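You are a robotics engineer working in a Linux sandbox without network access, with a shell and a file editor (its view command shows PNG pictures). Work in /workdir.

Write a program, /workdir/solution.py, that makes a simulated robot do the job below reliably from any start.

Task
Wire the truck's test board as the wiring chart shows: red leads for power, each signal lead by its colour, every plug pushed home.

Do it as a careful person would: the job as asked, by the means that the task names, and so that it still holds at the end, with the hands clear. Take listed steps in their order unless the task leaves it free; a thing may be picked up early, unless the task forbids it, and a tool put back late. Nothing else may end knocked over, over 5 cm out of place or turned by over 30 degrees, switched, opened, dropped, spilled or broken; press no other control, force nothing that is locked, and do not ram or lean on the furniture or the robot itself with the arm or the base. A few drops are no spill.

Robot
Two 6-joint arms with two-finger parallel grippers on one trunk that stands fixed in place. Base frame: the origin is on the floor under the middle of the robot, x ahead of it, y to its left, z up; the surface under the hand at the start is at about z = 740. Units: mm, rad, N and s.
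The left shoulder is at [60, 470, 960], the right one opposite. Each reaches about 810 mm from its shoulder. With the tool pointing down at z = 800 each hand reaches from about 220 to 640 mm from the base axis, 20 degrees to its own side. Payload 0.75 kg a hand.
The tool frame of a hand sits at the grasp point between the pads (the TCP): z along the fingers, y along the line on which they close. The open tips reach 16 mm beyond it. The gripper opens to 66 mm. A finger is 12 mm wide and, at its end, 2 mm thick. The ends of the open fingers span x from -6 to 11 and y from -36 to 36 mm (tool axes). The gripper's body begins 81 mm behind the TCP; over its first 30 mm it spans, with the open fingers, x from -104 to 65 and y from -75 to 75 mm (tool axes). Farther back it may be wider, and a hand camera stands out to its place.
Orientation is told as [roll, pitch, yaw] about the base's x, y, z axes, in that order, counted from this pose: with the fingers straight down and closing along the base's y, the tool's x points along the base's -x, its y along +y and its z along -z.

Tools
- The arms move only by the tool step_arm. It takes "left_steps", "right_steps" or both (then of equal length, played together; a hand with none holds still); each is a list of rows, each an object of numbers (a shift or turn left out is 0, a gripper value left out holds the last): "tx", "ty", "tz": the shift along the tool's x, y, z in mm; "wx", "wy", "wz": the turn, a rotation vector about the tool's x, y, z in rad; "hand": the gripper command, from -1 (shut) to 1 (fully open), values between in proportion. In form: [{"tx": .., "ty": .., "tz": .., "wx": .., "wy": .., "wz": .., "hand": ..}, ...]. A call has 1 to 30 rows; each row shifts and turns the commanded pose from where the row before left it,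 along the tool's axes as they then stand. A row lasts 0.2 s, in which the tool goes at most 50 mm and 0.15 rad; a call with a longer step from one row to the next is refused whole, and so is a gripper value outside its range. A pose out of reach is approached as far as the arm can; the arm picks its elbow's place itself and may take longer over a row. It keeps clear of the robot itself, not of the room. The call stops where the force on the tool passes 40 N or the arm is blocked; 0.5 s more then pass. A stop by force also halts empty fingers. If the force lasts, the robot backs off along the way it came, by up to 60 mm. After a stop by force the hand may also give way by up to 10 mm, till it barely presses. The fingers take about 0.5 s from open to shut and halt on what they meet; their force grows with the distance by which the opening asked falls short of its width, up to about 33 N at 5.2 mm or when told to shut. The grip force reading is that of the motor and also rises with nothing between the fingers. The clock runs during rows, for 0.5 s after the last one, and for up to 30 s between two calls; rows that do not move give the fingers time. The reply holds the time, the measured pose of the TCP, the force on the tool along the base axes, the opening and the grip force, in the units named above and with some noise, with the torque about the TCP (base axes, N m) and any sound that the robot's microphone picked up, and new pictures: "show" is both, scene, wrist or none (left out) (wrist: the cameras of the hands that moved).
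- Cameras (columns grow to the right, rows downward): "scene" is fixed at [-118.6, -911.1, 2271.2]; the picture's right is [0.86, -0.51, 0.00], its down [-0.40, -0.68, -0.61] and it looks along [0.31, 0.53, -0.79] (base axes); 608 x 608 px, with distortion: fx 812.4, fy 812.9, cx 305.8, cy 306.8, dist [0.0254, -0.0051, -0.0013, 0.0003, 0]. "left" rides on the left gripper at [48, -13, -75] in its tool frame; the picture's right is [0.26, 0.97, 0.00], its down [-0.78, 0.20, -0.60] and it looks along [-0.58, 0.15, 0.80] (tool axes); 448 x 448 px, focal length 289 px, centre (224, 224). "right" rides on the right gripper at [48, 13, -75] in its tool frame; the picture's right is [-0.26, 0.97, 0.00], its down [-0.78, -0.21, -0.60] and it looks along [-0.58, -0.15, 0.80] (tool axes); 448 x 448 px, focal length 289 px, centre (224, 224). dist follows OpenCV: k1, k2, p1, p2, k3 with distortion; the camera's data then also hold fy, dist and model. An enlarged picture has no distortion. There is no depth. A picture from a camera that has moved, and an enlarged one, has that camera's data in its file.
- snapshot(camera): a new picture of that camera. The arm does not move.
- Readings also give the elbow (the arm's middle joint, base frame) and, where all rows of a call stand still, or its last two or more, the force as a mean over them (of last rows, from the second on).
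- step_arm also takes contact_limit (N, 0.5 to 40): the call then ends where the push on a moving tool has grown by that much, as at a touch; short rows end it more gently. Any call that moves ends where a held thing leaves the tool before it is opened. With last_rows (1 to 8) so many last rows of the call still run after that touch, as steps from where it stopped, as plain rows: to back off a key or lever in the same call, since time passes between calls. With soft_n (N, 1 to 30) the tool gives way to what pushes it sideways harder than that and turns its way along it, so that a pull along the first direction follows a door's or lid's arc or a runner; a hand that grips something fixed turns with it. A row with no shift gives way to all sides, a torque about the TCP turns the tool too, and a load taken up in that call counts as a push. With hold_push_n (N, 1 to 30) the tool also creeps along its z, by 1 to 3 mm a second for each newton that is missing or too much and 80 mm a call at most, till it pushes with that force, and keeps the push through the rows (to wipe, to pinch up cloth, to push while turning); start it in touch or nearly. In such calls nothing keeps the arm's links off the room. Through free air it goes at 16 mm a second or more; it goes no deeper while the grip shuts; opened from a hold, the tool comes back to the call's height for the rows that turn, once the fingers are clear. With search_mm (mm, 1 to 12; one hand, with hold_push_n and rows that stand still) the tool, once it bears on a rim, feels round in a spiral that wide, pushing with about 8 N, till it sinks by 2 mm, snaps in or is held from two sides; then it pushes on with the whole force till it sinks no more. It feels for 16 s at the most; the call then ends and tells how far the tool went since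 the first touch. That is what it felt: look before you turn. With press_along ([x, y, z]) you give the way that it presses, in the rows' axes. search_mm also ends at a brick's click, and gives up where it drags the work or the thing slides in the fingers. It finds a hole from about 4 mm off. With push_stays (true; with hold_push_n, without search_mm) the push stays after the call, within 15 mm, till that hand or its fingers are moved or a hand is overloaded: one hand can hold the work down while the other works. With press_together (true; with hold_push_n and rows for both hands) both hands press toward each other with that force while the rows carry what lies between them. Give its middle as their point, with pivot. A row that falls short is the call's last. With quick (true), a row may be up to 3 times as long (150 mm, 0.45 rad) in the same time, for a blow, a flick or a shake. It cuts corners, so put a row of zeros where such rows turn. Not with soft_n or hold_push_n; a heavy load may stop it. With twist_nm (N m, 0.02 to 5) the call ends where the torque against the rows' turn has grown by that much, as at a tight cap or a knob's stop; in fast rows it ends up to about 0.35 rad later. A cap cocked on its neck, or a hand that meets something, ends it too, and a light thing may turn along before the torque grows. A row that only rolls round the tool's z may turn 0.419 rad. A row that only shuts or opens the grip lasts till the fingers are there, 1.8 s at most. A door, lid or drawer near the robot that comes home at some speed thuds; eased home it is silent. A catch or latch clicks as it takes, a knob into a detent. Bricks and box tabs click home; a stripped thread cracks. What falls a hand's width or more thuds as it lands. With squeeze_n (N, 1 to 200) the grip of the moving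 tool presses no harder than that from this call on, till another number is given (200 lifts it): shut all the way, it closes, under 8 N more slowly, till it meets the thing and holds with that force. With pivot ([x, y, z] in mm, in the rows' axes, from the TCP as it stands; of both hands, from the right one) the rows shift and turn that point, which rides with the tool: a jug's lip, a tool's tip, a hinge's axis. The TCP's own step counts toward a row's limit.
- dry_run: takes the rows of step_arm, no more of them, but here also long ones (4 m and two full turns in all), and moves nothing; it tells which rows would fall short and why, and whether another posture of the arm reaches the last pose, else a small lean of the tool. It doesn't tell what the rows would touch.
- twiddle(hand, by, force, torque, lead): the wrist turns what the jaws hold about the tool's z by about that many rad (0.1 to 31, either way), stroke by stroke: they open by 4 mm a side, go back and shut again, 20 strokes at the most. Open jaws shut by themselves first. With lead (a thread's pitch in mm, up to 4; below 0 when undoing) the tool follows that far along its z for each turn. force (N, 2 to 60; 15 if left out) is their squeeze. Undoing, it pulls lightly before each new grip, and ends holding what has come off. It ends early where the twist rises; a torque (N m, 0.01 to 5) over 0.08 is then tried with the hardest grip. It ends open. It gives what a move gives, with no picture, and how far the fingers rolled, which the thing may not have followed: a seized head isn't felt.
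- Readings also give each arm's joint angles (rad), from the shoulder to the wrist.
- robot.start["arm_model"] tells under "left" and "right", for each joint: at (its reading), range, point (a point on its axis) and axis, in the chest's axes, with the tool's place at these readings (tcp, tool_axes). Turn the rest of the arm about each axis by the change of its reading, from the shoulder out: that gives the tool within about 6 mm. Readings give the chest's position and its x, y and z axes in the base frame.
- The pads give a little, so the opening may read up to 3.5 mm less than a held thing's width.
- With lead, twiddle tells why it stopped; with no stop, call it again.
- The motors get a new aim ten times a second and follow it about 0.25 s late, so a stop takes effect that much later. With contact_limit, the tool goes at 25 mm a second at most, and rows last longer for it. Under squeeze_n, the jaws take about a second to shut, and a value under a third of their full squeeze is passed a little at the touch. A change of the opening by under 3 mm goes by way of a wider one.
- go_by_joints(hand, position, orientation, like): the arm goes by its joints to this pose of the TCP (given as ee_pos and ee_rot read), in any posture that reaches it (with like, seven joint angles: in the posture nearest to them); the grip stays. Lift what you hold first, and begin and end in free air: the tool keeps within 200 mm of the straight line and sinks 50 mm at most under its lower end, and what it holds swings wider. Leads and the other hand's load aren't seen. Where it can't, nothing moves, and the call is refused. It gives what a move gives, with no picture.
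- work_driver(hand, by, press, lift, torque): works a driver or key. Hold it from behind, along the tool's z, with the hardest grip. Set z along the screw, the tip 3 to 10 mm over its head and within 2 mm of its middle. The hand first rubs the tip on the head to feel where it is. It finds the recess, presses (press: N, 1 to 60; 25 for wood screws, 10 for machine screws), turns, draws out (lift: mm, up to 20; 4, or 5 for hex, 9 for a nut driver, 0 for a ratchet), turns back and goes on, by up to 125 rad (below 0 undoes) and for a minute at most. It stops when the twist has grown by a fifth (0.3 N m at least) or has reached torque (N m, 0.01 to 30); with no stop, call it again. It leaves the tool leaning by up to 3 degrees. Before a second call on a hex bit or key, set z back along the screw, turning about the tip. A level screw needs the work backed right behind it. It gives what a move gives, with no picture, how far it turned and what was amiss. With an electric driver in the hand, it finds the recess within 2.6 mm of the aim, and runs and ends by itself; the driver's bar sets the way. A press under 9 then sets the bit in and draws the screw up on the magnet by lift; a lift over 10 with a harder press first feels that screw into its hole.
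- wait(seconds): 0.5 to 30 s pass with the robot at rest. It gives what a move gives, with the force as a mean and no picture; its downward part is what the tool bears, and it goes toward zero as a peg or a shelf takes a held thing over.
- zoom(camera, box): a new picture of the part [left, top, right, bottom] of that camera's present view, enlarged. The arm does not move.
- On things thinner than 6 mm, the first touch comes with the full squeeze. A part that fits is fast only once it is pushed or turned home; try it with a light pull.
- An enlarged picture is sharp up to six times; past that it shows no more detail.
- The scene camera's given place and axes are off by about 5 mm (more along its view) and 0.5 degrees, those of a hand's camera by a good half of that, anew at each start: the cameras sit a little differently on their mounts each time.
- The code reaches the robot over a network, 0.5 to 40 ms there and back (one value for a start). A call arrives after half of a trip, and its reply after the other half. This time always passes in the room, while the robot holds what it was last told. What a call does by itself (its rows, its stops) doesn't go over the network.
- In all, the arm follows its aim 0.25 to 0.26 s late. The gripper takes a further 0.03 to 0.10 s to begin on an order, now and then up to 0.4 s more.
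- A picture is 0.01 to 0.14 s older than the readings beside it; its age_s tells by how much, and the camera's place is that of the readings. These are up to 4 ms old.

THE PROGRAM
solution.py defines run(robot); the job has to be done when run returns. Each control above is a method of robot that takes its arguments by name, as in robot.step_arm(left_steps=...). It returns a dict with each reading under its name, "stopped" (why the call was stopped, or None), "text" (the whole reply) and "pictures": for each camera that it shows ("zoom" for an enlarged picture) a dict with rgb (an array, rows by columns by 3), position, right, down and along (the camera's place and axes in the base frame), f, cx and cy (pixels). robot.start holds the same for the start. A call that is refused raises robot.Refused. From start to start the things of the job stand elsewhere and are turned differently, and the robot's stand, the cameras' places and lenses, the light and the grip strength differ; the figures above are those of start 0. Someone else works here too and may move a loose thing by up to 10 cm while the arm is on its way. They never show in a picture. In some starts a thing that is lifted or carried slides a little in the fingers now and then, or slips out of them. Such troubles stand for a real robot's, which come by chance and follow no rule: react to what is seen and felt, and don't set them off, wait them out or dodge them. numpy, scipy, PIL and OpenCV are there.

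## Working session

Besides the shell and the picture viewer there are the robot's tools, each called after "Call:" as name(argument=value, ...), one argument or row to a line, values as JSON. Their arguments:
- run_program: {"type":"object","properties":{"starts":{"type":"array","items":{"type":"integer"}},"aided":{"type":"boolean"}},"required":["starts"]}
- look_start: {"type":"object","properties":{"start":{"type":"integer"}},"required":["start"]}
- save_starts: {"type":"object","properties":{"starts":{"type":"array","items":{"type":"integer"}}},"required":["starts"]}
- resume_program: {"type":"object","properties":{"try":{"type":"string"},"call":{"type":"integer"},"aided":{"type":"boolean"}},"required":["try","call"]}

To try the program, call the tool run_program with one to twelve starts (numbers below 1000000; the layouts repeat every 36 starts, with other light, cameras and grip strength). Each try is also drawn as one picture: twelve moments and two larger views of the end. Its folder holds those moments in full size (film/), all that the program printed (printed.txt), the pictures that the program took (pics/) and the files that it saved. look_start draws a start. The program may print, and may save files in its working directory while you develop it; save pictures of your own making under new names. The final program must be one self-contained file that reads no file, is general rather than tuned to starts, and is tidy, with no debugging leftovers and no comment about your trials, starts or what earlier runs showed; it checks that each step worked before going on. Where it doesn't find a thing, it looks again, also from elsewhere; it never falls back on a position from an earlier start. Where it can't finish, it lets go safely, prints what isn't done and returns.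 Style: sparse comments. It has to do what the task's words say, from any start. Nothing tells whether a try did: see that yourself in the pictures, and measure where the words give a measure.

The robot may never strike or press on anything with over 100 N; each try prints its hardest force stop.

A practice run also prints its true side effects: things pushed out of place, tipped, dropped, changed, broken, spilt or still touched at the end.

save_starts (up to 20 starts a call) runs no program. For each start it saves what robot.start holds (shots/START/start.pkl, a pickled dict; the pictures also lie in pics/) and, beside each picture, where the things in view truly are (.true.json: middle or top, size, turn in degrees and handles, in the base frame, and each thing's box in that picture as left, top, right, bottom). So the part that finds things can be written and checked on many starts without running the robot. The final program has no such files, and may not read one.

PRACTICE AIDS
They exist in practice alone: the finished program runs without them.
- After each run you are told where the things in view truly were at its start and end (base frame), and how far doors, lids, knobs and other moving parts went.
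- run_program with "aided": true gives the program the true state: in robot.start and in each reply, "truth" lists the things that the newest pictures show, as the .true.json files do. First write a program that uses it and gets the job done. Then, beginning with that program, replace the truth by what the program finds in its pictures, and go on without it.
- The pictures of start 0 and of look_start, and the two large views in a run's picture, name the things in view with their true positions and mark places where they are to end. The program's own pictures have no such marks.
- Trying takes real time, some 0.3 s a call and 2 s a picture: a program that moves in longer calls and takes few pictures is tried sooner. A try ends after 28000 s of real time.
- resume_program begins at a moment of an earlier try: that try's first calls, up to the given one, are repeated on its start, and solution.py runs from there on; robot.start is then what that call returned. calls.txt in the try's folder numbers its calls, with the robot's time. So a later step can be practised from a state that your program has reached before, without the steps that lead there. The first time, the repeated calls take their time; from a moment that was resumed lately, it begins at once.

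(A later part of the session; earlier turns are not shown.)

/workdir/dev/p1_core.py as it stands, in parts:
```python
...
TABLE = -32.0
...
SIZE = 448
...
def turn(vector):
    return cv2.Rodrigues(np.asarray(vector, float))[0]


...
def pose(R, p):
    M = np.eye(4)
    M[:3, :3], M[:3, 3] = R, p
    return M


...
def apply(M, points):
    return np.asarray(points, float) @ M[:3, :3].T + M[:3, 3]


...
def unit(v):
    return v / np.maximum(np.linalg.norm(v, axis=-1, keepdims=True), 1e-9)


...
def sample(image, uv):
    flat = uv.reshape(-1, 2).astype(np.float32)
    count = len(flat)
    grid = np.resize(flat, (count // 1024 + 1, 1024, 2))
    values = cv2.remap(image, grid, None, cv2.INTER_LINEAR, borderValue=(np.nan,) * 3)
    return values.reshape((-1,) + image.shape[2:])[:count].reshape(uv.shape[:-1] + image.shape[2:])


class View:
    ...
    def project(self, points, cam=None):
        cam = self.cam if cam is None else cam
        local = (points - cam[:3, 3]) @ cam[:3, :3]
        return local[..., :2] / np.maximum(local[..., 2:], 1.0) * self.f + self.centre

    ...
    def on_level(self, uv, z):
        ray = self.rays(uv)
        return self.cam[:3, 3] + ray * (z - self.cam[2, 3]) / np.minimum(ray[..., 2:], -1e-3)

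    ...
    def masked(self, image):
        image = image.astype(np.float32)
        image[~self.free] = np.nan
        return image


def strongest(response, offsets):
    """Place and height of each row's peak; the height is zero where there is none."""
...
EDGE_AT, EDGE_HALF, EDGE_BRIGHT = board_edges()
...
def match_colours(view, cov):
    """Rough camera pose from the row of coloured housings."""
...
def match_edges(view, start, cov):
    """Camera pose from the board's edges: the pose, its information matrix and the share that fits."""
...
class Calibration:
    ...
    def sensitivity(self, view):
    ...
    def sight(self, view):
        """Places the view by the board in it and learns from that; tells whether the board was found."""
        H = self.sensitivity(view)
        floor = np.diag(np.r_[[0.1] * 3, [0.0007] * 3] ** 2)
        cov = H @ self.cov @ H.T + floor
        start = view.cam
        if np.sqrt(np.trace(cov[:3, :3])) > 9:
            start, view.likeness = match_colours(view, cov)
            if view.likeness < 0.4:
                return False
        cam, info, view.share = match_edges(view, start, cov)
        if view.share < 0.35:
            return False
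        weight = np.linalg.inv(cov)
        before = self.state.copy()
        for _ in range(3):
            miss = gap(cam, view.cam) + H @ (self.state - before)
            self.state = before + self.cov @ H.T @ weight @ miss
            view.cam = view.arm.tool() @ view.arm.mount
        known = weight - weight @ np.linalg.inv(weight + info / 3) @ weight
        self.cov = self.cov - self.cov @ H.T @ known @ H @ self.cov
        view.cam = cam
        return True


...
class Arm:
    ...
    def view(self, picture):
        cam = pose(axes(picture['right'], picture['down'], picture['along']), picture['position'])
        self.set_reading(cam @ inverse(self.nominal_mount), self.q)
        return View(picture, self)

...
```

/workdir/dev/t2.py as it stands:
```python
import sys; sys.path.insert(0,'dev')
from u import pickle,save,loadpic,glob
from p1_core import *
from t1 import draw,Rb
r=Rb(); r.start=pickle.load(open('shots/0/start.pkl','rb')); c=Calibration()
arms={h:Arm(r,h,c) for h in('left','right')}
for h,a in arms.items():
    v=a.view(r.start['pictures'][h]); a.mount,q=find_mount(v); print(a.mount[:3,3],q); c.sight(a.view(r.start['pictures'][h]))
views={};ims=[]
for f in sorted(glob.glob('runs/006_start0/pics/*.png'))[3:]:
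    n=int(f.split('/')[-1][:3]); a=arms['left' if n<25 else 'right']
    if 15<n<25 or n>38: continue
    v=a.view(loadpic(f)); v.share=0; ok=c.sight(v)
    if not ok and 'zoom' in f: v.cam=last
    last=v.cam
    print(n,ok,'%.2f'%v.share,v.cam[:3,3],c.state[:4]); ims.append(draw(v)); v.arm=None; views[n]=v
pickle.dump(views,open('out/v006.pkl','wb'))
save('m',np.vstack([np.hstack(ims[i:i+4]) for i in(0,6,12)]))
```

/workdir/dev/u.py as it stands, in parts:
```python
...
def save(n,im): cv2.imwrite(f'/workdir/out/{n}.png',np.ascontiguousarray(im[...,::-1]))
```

View /workdir/out/m.png

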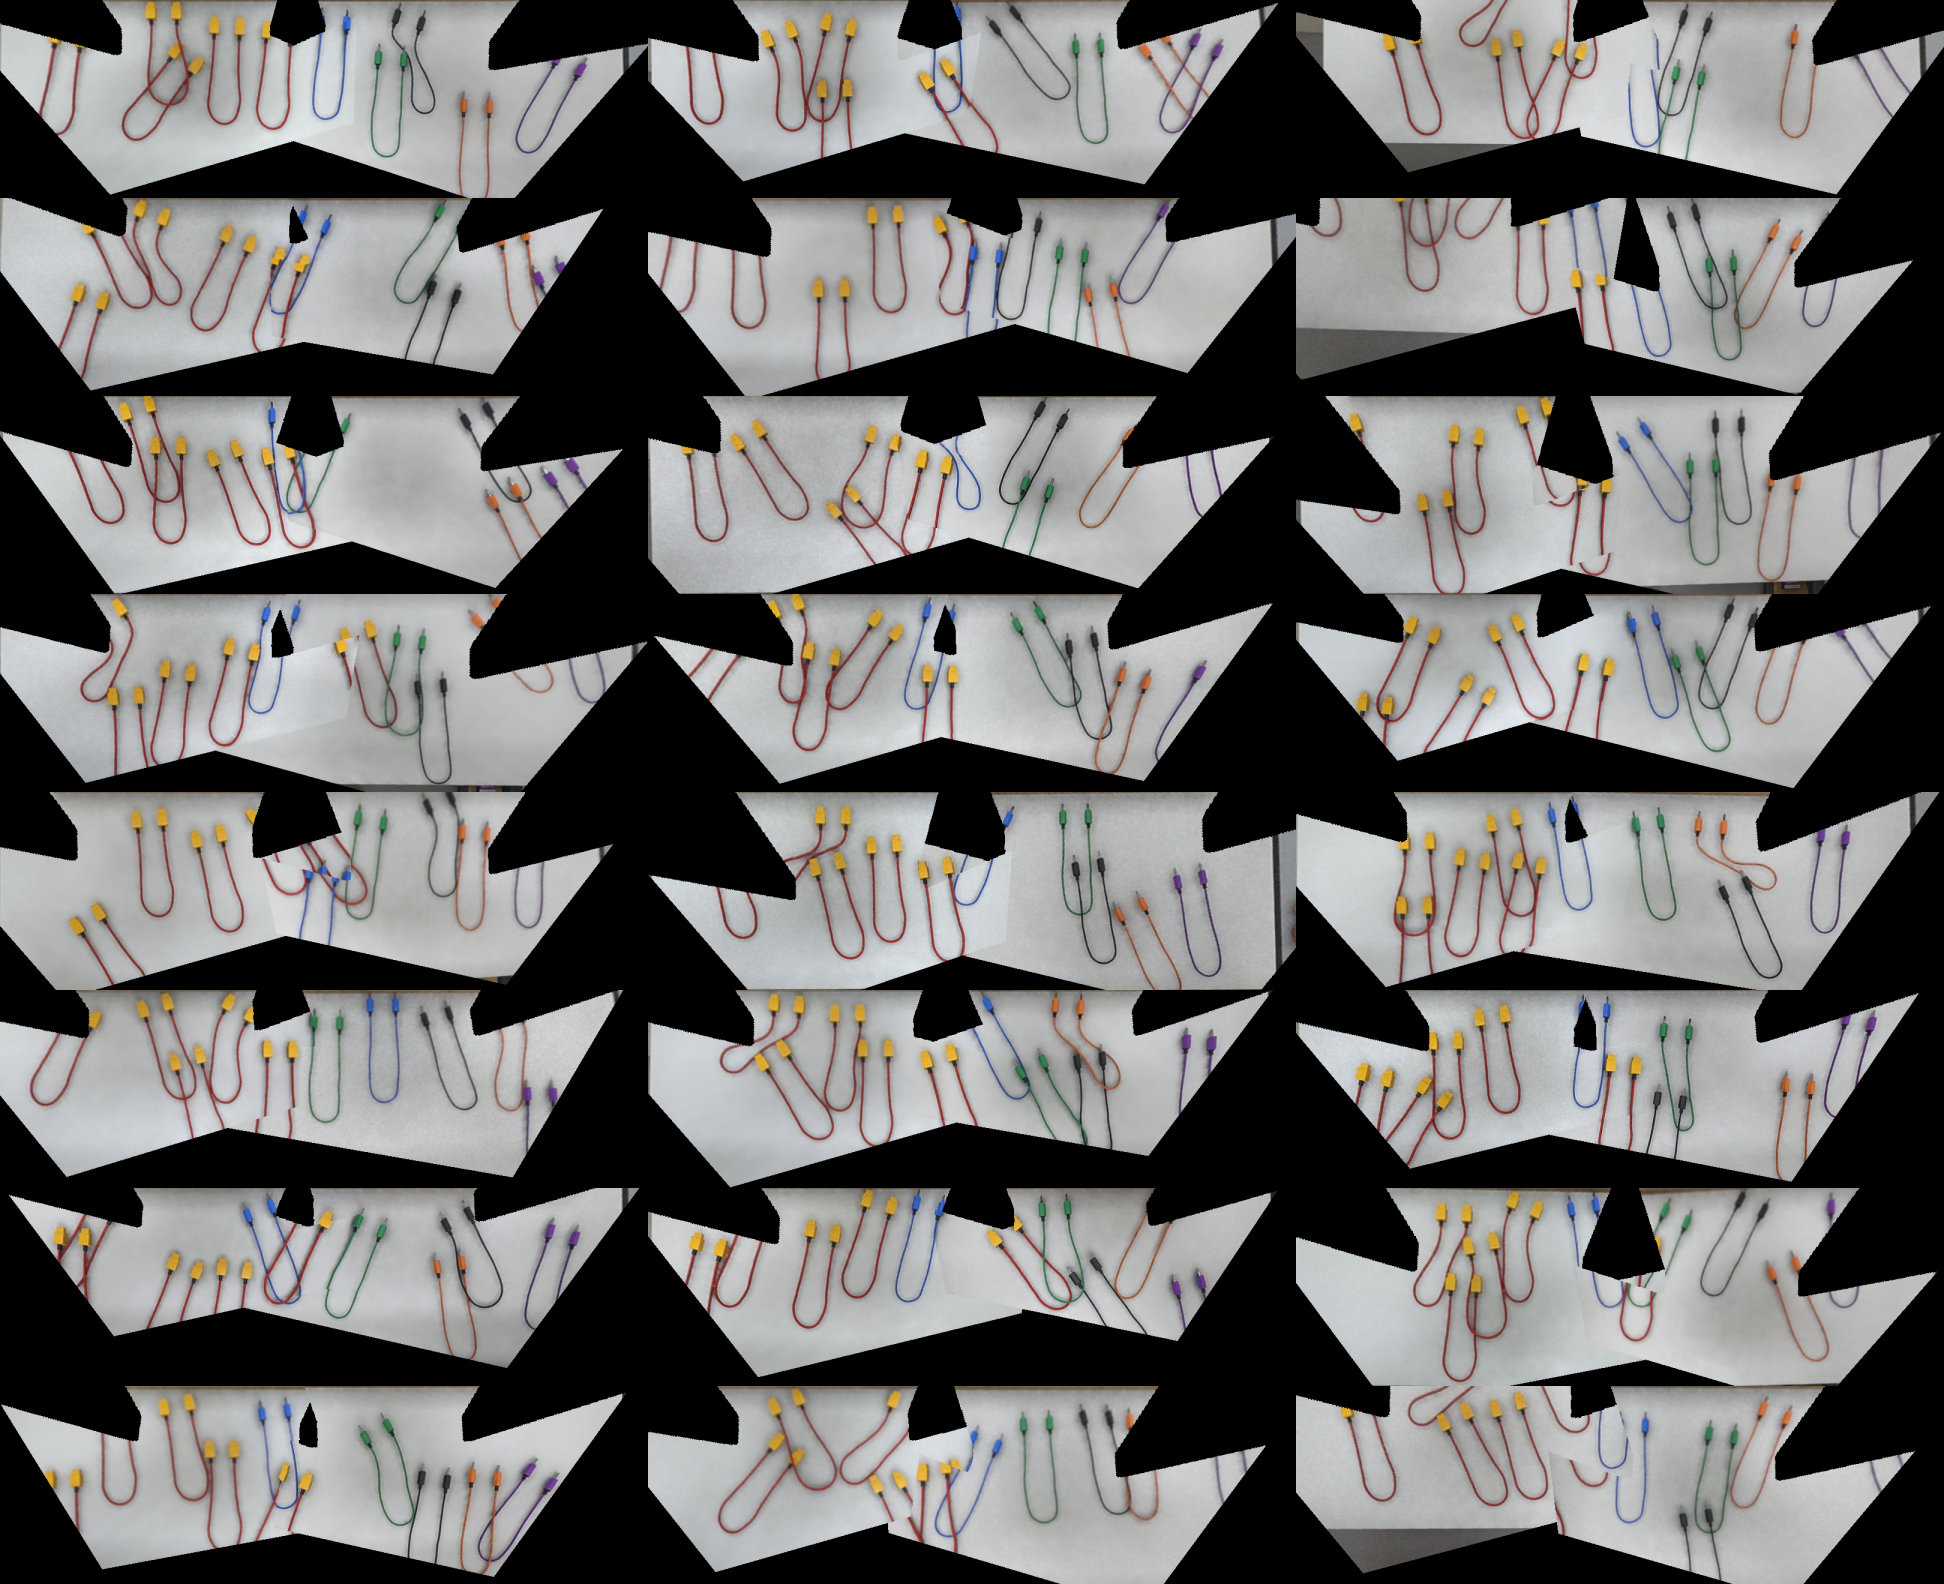

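View /workdir/out/m2.png

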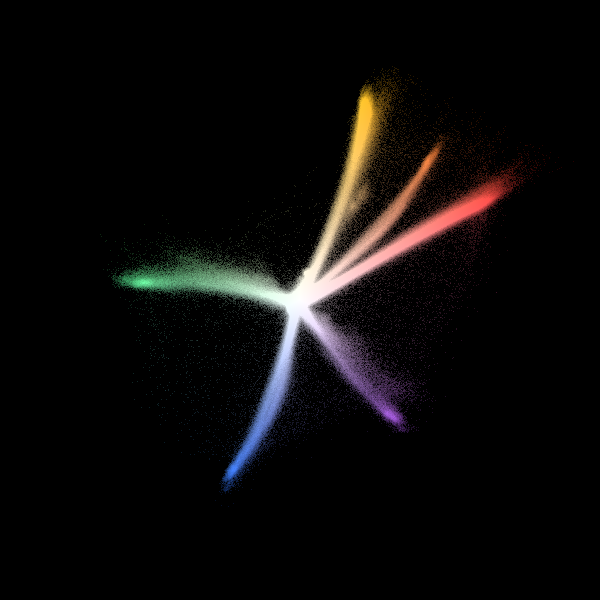

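```bash
cd /workdir && cat > dev/t5.py <<'E'
import sys; sys.path.insert(0,'dev')
from u import pickle,save
from p1_core import *
from scipy.optimize import least_squares
np.set_printoptions(precision=2,suppress=True,linewidth=200)
V=pickle.load(open('out/v006.pkl','rb'))
def ring(x,r,n=12):
    a=np.arange(n)*2*np.pi/n; return np.c_[np.full(n,x),r*np.cos(a),r*np.sin(a)]
def slab(x,y,z): return np.array([[x,a*y,b*z] for a in(1,-1) for b in (1,-1)])
def block(x0,x1,y,z,c): return np.vstack([slab(x0,y-c,z-c),slab(x0+c,y,z-c),slab(x0+c,y-c,z),slab(x1-c,y,z-c),slab(x1-c,y-c,z),slab(x1,y-c,z-c)])
def power(d):
    L,w,h,c,n,nw,nh,nc,rl,rr=d
    return [block(-L,0,w,h,c),block(-2,n,nw,nh,nc),np.vstack([ring(-L,rr),ring(-L-rl+.5,rr),ring(-L-rl,rr-.5)])]
def signal(d):
    L,r,c,n,nr,rl,rr=d
    return [np.vstack([ring(-L,r-c,6),ring(-L+c,r,6),ring(-c,r,6),ring(0,r-c,6)]),np.vstack([ring(0,nr),ring(n-2,nr),ring(n-.6,nr*.7),ring(n,nr*.2)]),np.vstack([ring(-L,rr),ring(-L-rl+.5,rr),ring(-L-rl,rr-.5)])]
def sil(v,solids,M):
    uvs=[v.project(apply(M,s)) for s in solids]; hs=[cv2.convexHull(u.astype(np.float32),returnPoints=False)[:,0] for u in uvs]
    out=[]
    for k,(u,h) in enumerate(zip(uvs,hs)):
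        for i,j in zip(h,np.roll(h,-1)):
            l=np.linalg.norm(u[j]-u[i])
            if l<7: continue
            n=unit(u[j]-u[i])[::-1]*[1,-1]
            n*=np.sign(n@(u[i]-u.mean(0)))
            for s in (np.arange(int(l/6))+.5)/int(l/6):
                p=u[i]+s*(u[j]-u[i])
                if any(cv2.pointPolygonTest(uvs[m][hs[m]].astype(np.float32),tuple(map(float,p)),True)>-2 for m in range(3) if m!=k): continue
                out.append((k,i,j,s,p,n))
    return out
def fit(names,model,d0,p0,feat):
    x=np.r_[p0,d0,np.zeros(2*len(names))]; nd=len(d0); x0=x.copy()
    sg=np.r_[9,9,1,.02,.02,1,[1.]*nd,[.5]*2*len(names)]
    def parts(x,q):
        v=V[names[q]]; off=v.cam[:3,:2]@x[6+nd+2*q:8+nd+2*q]
        return v,model(x[6:6+nd]),pose(turn(x[3:6]),x[:3]+off)
    for reach in (4,3,2,1,.6,.5,.5):
        obs=[]
        for q in range(len(names)):
            v,so,M=parts(x,q); sc=v.f/np.linalg.norm(M[:3,3]-v.cam[:3,3]); S=sil(v,so,M); o=[]
            offs=np.arange(-reach*sc-3,reach*sc+3,.5); F=feat(v)
            for k,i,j,s,p,n in S:
                pr=sample(F[k],p+n*offs[:,None]); pl,h=strongest(-gaussian_filter1d(pr,2,order=1,mode='nearest')[None],offs)
                if h[0]>2.5: o.append((k,i,j,s,p+n*pl[0],n))
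            obs.append((sc,o))
        def res(x):
            r=[]
            for q,(sc,o) in enumerate(obs):
                v,so,M=parts(x,q); u=[v.project(apply(M,s)) for s in so]
                r+=[((u[k][i]*(1-s)+u[k][j]*s-p)@n)/sc/.1 for k,i,j,s,p,n in o]
            return np.r_[r,(x-x0)/sg]
        R=least_squares(res,x,loss='cauchy',f_scale=reach*3,max_nfev=8); x=R.x
    print(x[:6],x[6:6+nd],x[6+nd:],np.median(np.abs(R.fun))*.1)
    ims=[]
    for q in range(len(names)):
        v,so,M=parts(x,q); im=v.rgb.astype(np.uint8).copy()
        for s in so: cv2.polylines(im,[cv2.convexHull((v.project(apply(M,s))*16).astype(np.int32))],True,(255,0,255),1,cv2.LINE_AA,4)
        ims.append(im)
    return ims
fy=lambda v:[v.masked(v.rgb[...,1]-v.rgb[...,2])]*2+[v.masked(-v.rgb.mean(2))]
fk=lambda v:[v.masked(-v.rgb.mean(2))]*3
p=V[3].on_level([220,330],TABLE+9); p[2]=TABLE+4.5
a=fit([2,3,5,6,9,10,12,13],power,[21,8,4.5,.6,8,6.3,3,.4,8,3],np.r_[p,0,0,0],fy)
p=V[28].on_level([192,430],TABLE+10); p[2]=TABLE+5
b=fit([27,28,33,34],signal,[21,5.8,.8,14,2,8,2.5],np.r_[p,0,0,-.25],fk)
save('m',np.vstack([np.hstack(a[1::2]),np.hstack(b)]))
E
time python3 dev/t5.py
```

```text
[-13.19 225.04 -27.55  -0.    -0.    -0.01] [20.    7.85  4.27  0.42  7.99  5.88  2.78  0.36  9.08  3.12] [-0.05  0.13 -0.04  0.12 -0.08  0.16 -0.07  0.18  0.02  0.09  0.01  0.06  0.02  0.15 -0.    0.11] 0.024402041967183975
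[ -17.21 -144.1   -28.      0.1    -0.07   -0.3 ] [21.68  6.08  1.34 14.01  1.13  4.84  2.76] [ 0.47  0.18  0.44  0.14 -0.38 -0.11 -0.41  0.02] 0.05703883685582789
real	0m6.478s
user	0m9.072s
sys	0m0.112s
```

View /workdir/out/m.png

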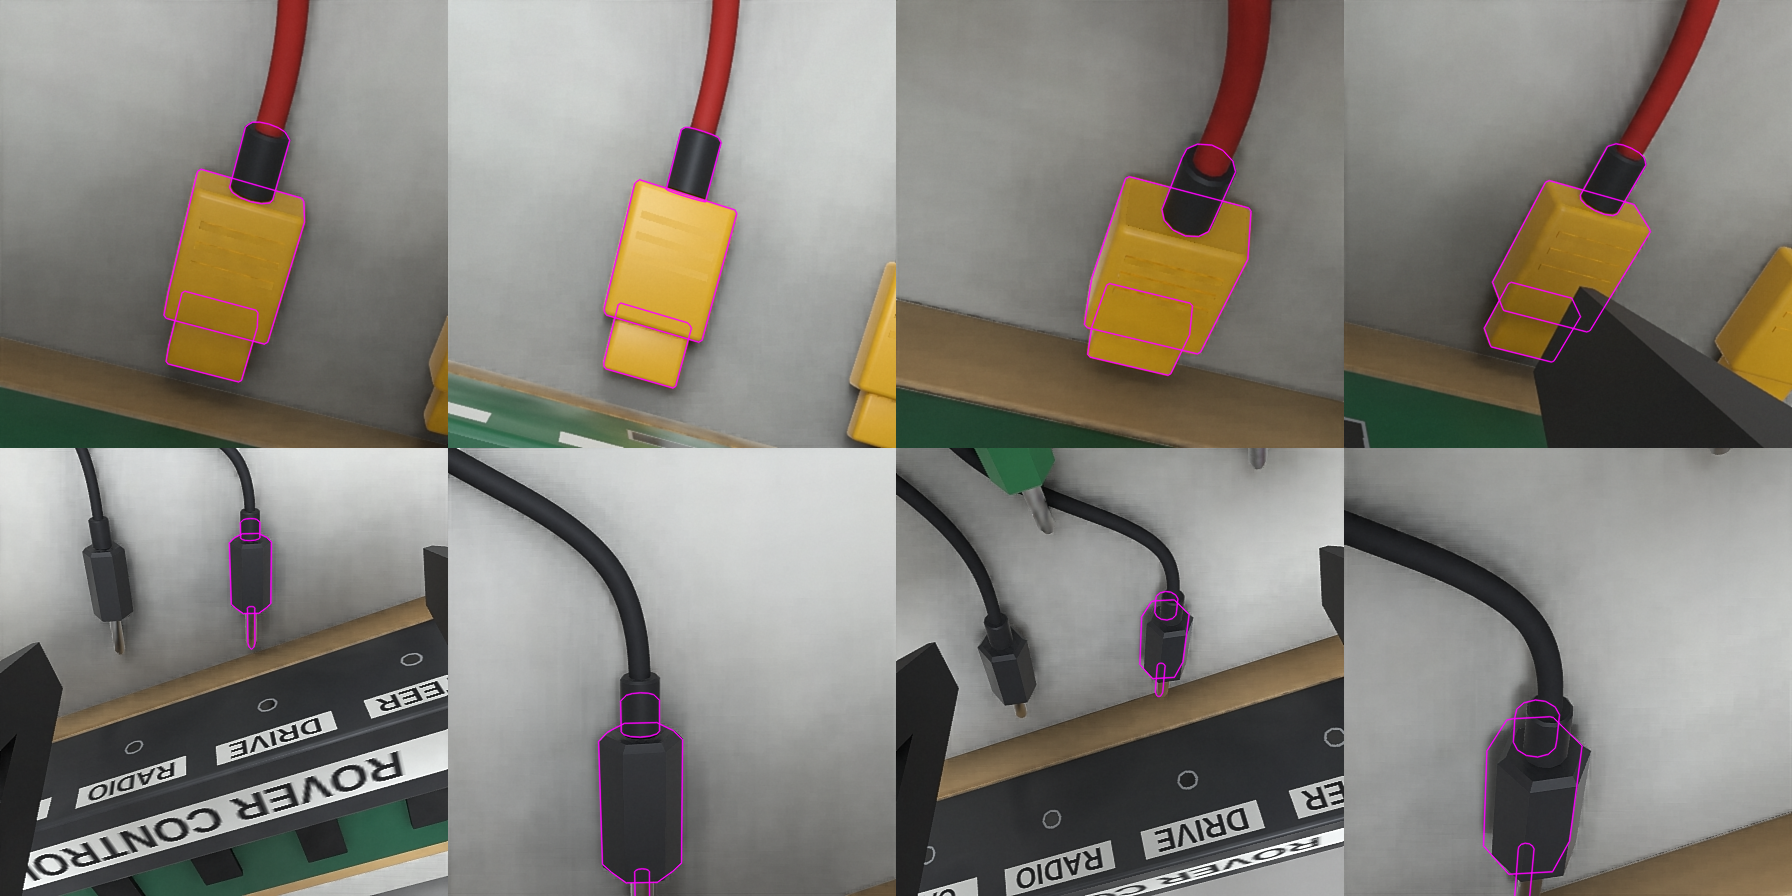

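```bash
cd /workdir && python3 - <<'E'
s=open('dev/p1_core.py').read()
old=s[s.index("        H = self.sensitivity(view)\n        floor"):s.index("        weight = np.linalg.inv(cov)\n")]
new='''        uv = view.project(EDGE_AT)
        if ((uv > 0) & (uv < SIZE)).all(1).sum() < 20:
            return False
        H = self.sensitivity(view)
        floor = np.diag(np.r_[[0.1] * 3, [0.0007] * 3] ** 2)
        for doubt in (0.0, 0.03):
            spread = self.cov.copy()
            spread[view.arm.part, view.arm.part] += np.diag(doubt * np.array([0.2, 0.2, 0.3, 1, 1, 1])) ** 2
            cov = H @ spread @ H.T + floor
            start = view.cam
            if np.sqrt(np.trace(cov[:3, :3])) > 9:
                start, likeness = match_colours(view, cov)
                if likeness < 0.4:
                    start = view.cam
            cam, info, view.share = match_edges(view, start, cov)
            if view.share > 0.45:
                break
        else:
            return False
        self.cov = spread
'''
s=s.replace(old,new)
open('dev/p1_core.py','w').write(s)
E
python3 dev/t2.py | tail -12
sed -i 's/^p=V\[3\].*//; s/^a=fit.*//; s/\[.5\]\*2\*len/[1.5]*2*len/; s/b=fit(\[27,28,33,34\]/b=fit([27,28,30,31,33,34]/; s/^save.*/save("m",np.vstack([np.hstack(b[:3]),np.hstack(b[3:])]))/; s/signal,\[21,5.8,.8,14,2,8,2.5\]/signal,[22,5.9,.8,13,2,9,2.7]/; s/\[1.\]\*nd/[.4]*nd/' dev/t5.py; python3 dev/t5.py
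```

```text
25 True 0.91 [ -98.63 -134.17  134.55] [543.12  -6.4  772.52   0.01]
27 True 0.91 [ -99.07 -134.31  134.3 ] [543.5   -6.03 772.59   0.01]
28 False 0.00 [ -99.07 -134.31  134.3 ] [543.5   -6.03 772.59   0.01]
29 False 0.26 [ -40.63 -143.1   153.53] [543.5   -6.03 772.59   0.01]
30 False 0.12 [ -40.63 -143.1   153.53] [543.5   -6.03 772.59   0.01]
31 False 0.00 [ -40.63 -143.1   153.53] [543.5   -6.03 772.59   0.01]
32 True 0.88 [-153.63 -132.32   63.02] [543.41  -5.83 772.88   0.01]
33 True 0.88 [-153.16 -132.15   64.15] [542.79  -6.61 772.07   0.01]
34 False 0.00 [-153.16 -132.15   64.15] [542.79  -6.61 772.07   0.01]
35 True 0.91 [-123.48  -63.25  121.71] [542.88  -6.46 772.03   0.01]
37 True 0.92 [-123.78  -63.32  121.26] [543.18  -5.54 772.57   0.01]
38 False 0.00 [-123.78  -63.32  121.26] [543.18  -5.54 772.57   0.01]
[ -17.64 -143.5   -27.07   -0.      0.02   -0.3 ] [21.04  6.03  0.77 13.    1.17  9.06  2.73] [-0.05 -0.26 -0.08 -0.27 -0.63 -0.31  1.26  0.82 -0.08 -0.07 -0.06 -0.06] 0.031512134178202374
```

View /workdir/out/m.png

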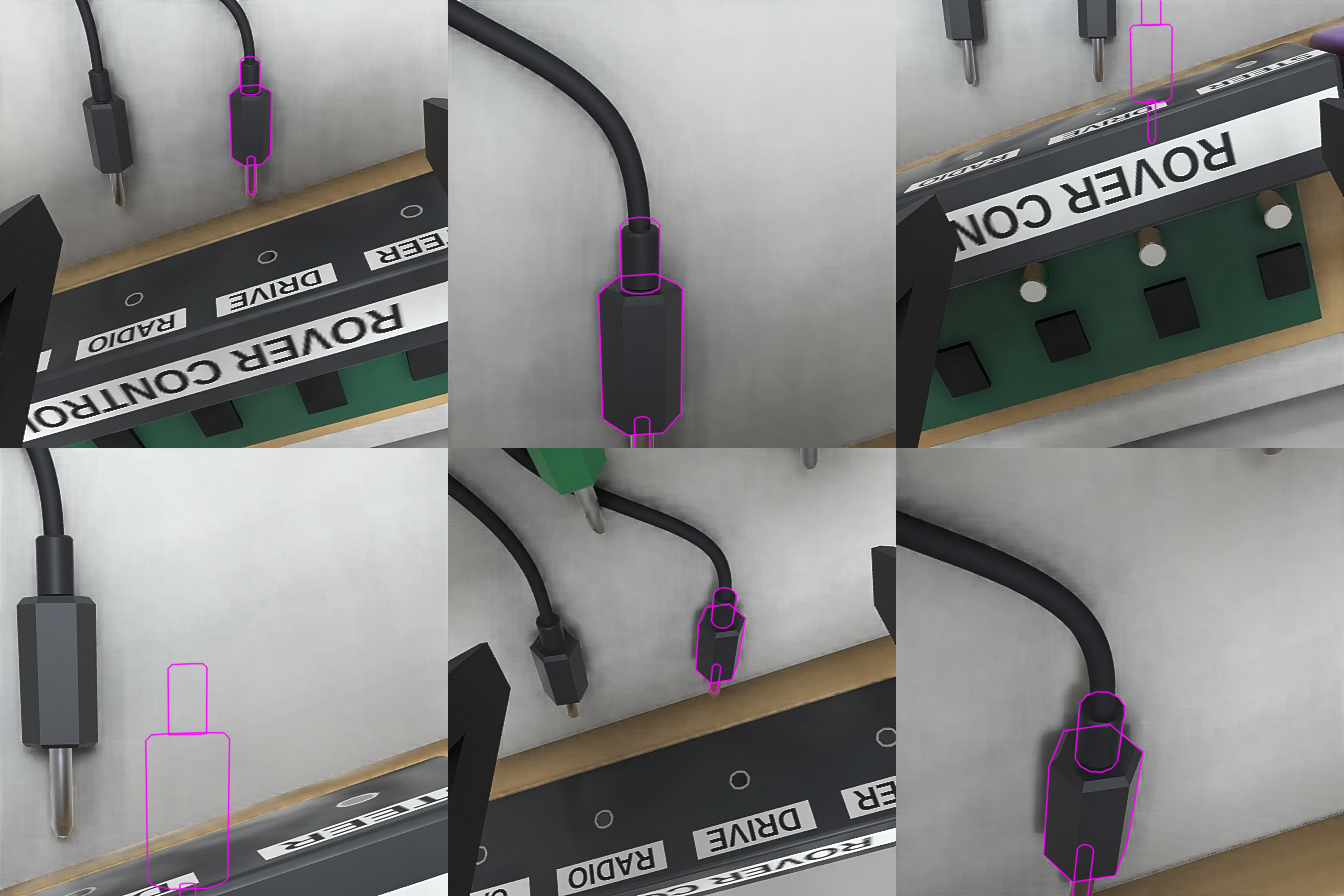

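```bash
cd /workdir && cat runs/006_start0/printed.txt | cut -c1-220 | sed -n 10,18p; python3 - <<'E'
import pickle,numpy as np
L=pickle.load(open('runs/006_start0/log.pkl','rb'))
for t,r in L:
    if t[0]=='go' and t[1]=='right': print(r['right_joint angles'], r['right_contact_force'])
E
```

```text
 left t=17.7 real 0.6 cmd [ 330.  350. 1000.] err [ 2.6 -2.1 -0.9] rot [-0.7  0.4  0.2] F [2.8, -1.0, 0.5] w 15.9 None
 right t=20.5 real 1.6 cmd [ 490. -160.  830.] err [-2.4 -1.3  2.7] rot [-0.2  0.7 -0.2] F [-2.1, -1.9, 1.1] w 65.9 None
 right t=21.8 real 1.1 cmd [ 535. -170.  850.] err [-9.1  1.5 -6.3] rot [-0.2 -1.7 -0.2] F [-0.9, -0.4, -0.1] w 65.9 None
 right t=24.4 real 1.5 cmd [ 470. -160.  800.] err [ -7.1  -2.  -13.4] rot [-1.  -1.5 -0.2] F [-0.9, -0.6, -0.8] w 65.9 None
 right t=26.2 real 1.0 cmd [480. -90. 830.] err [-6.1 -1.3 -4.4] rot [ 0.1 -2.7 -0.4] F [-2.1, -2.9, 0.0] w 65.9 None
 right t=27.9 real 0.7 cmd [ 400. -250.  900.] err [ -9.2   3.4 -14.4] rot [ 0.2 -2.5 -0.4] F [2.3, 1.0, -1.0] w 65.9 None
 right t=29.0 real 0.5 cmd [ 380. -250.  900.] err [-10.7   2.6  -9.6] rot [ 0.3 -2.7  0.1] F [-2.9, -1.5, -0.5] w 65.9 None
 right t=30.4 real 1.0 cmd [ 380. -250.  900.] err [-10.7   2.8  -9.4] rot [ 0.3 -2.7  0.1] F [-2.0, -1.5, 0.7] w 65.9 None
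 right t=32.0 real 0.8 cmd [ 380. -250.  900.] err [-10.4   2.7  -9.3] rot [ 0.6 -2.6  0.1] F [-0.8, -1.2, -1.4] w 32.9 None
[0.623, 0.754, 0.0, 1.176, 0.005, 1.223, 0.625] [-2.1, -1.9, 1.1]
[0.527, 1.206, 0.0, 0.283, 0.14, 1.887, 0.559] [-0.9, -0.4, -0.1]
[0.771, 0.623, 0.0, 1.679, -0.548, 0.609, 1.187] [-0.9, -0.6, -0.8]
[0.777, 0.805, 0.0, 1.112, -0.113, 1.124, 0.827] [-2.1, -2.9, 0.0]
[0.606, 0.251, 0.0, 1.845, -0.026, 1.009, 0.625] [2.3, 1.0, -1.0]
[0.553, 0.34, 0.0, 1.714, 0.14, 1.304, 0.497] [-2.9, -1.5, -0.5]
[0.553, 0.342, 0.0, 1.71, 0.141, 1.307, 0.497] [-2.0, -1.5, 0.7]
[0.55, 0.342, 0.0, 1.71, 0.145, 1.307, 0.492] [-0.8, -1.2, -1.4]
[0.55, 0.342, 0.0, 1.71, 0.143, 1.309, 0.494] [-1.5, -1.1, 0.0]
[0.461, -0.229, 0.0, 2.073, -0.01, 1.255, 0.466] [1.6, 0.9, 0.3]
```

```bash
cd /workdir && sed -i 's/^    v=a.view(loadpic(f)); v.share=0/    if n==29: a.q=np.array([.527,1.206,.283,.14,1.887,.559])\n    if n==32: a.q=np.array([.771,.623,1.679,-.548,.609,1.187])\n    v=a.view(loadpic(f)); v.share=0/' dev/t2.py && python3 dev/t2.py | tail -9 | head -4; sed -i 's/ring(0,nr),ring(n-2,nr)/ring(0,nr),ring(n-1.8,nr)/; s/^fk=.*/fk=lambda v:[v.masked(-v.rgb.mean(2))]*3/; s/\[22,5.9,.8,13,2,9,2.7\]/[22,6,.8,14,1.8,9,2.7]/' dev/t5.py; python3 dev/t5.py
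```

```text
29 False 0.31 [ -40.63 -143.1   153.53] [543.5   -6.03 772.59   0.01]
30 False 0.12 [ -40.63 -143.1   153.53] [543.5   -6.03 772.59   0.01]
31 False 0.00 [ -40.63 -143.1   153.53] [543.5   -6.03 772.59   0.01]
32 True 0.88 [-153.5  -132.1    63.02] [543.41  -5.48 773.3    0.01]
[ -18.21 -143.74  -26.91   -0.05    0.05   -0.29] [21.66  6.03  1.04 14.    1.12  9.18  2.72] [ 0.33  0.19  0.32  0.16 -0.19  0.14 -0.23  0.3   0.09 -0.18  0.09 -0.04] 0.048169109907058395
```

View /workdir/out/m.png

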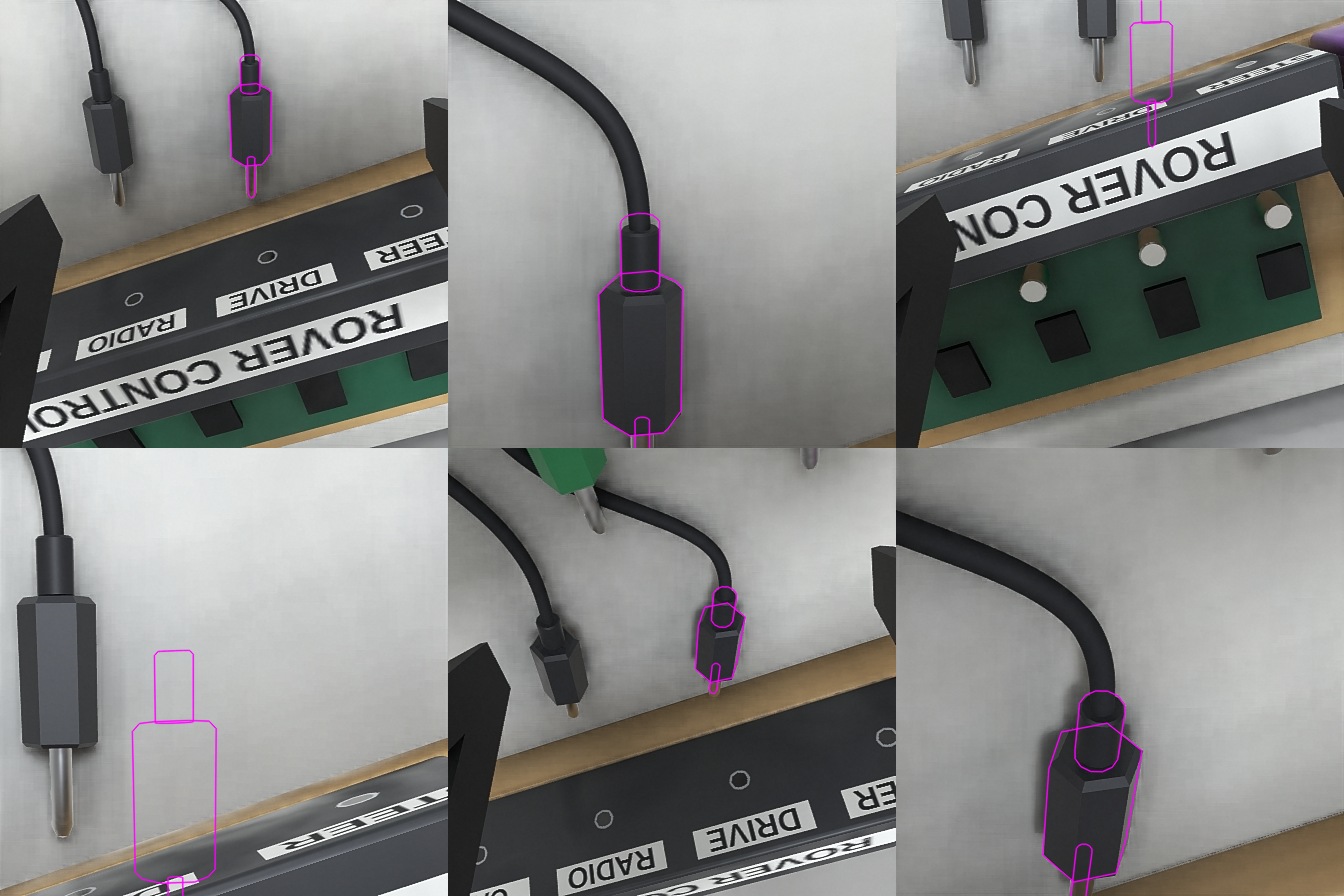

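```bash
cd /workdir && sed -i 's/^    last=v.cam/    last=v.cam\n    if n in(25,29,32,35): print(a.q,gap(a.forward(a.q)[0],a.reading),c.state[10:]*1000,np.sqrt(np.diag(c.cov))[10:]*1000,a.reading[:3,3])/' dev/t2.py && python3 dev/t2.py | tail -16; python3 -c "
import json
for n in ('029_right','030_zoom','031_zoom'):
    d=json.load(open('runs/006_start0/pics/'+n+'.json')); print(d)"
```

```text
[0.62 0.75 1.18 0.01 1.22 0.62] [ 0. -0.  0.  0. -0.  0.] [ -3.18  -5.33   3.7   30.35 -58.01  52.56] [2.45 5.08 9.59 2.57 7.94 5.22] [ 487.91 -161.63  832.77]
25 True 0.91 [ -98.63 -134.17  134.55] [543.12  -6.4  772.52   0.01]
27 True 0.91 [ -99.07 -134.31  134.3 ] [543.5   -6.03 772.59   0.01]
28 False 0.00 [ -99.07 -134.31  134.3 ] [543.5   -6.03 772.59   0.01]
[0.53 1.2  0.29 0.14 1.88 0.56] [-0. -0. -0. -0. -0.  0.] [ -2.67  -5.81   4.86  29.11 -61.58  51.86] [2.36 4.92 9.37 2.07 6.83 4.88] [ 525.99 -168.94  843.54]
29 False 0.31 [ -40.63 -143.1   153.53] [543.5   -6.03 772.59   0.01]
30 False 0.12 [ -40.63 -143.1   153.53] [543.5   -6.03 772.59   0.01]
31 False 0.00 [ -40.63 -143.1   153.53] [543.5   -6.03 772.59   0.01]
[ 0.77  0.62  1.68 -0.55  0.61  1.18] [-0.  0.  0.  0.  0.  0.] [ -1.88  -5.06   0.35  30.02 -56.88  54.24] [1.98 4.15 5.92 1.75 3.4  4.  ] [ 462.64 -162.06  786.75]
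32 True 0.88 [-153.5  -132.1    63.02] [543.41  -5.48 773.3    0.01]
33 True 0.88 [-153.26 -132.09   63.61] [542.66  -6.85 771.33   0.01]
34 False 0.00 [-153.26 -132.09   63.61] [542.66  -6.85 771.33   0.01]
[ 0.78  0.81  1.11 -0.11  1.12  0.83] [-0. -0. -0. -0. -0. -0.] [ -2.99  -5.02   3.99  33.9  -55.85  54.19] [1.82 4.09 5.86 2.21 3.21 4.21] [474.28 -91.45 825.72]
35 True 0.91 [-123.56  -62.88  121.41] [542.75  -6.55 771.43   0.01]
37 True 0.92 [-123.78  -63.1   121.16] [543.07  -5.82 771.82   0.01]
38 False 0.00 [-123.78  -63.1   121.16] [543.07  -5.82 771.82   0.01]
{'position': [499.4, -155.9, 928.3], 'right': [0.2493, 0.9658, -0.0704], 'down': [0.9063, -0.2071, 0.3684], 'along': [0.3412, -0.1556, -0.927], 'f': 288.6, 'cx': 224.0, 'cy': 224.0, 'age_s': 0.033}
{'position': [499.5, -155.7, 926.9], 'right': [0.2491, 0.9658, -0.0716], 'down': [0.9071, -0.2067, 0.3667], 'along': [0.3394, -0.1563, -0.9276], 'f': 577.2, 'cx': 224.0, 'cy': 268.0, 'age_s': 0.05}
{'position': [499.4, -155.4, 925.6], 'right': [0.2489, 0.9658, -0.0719], 'down': [0.9075, -0.2066, 0.3657], 'along': [0.3384, -0.1562, -0.928], 'f': 1154.5, 'cx': 112.0, 'cy': 764.0, 'age_s': 0.023}
```

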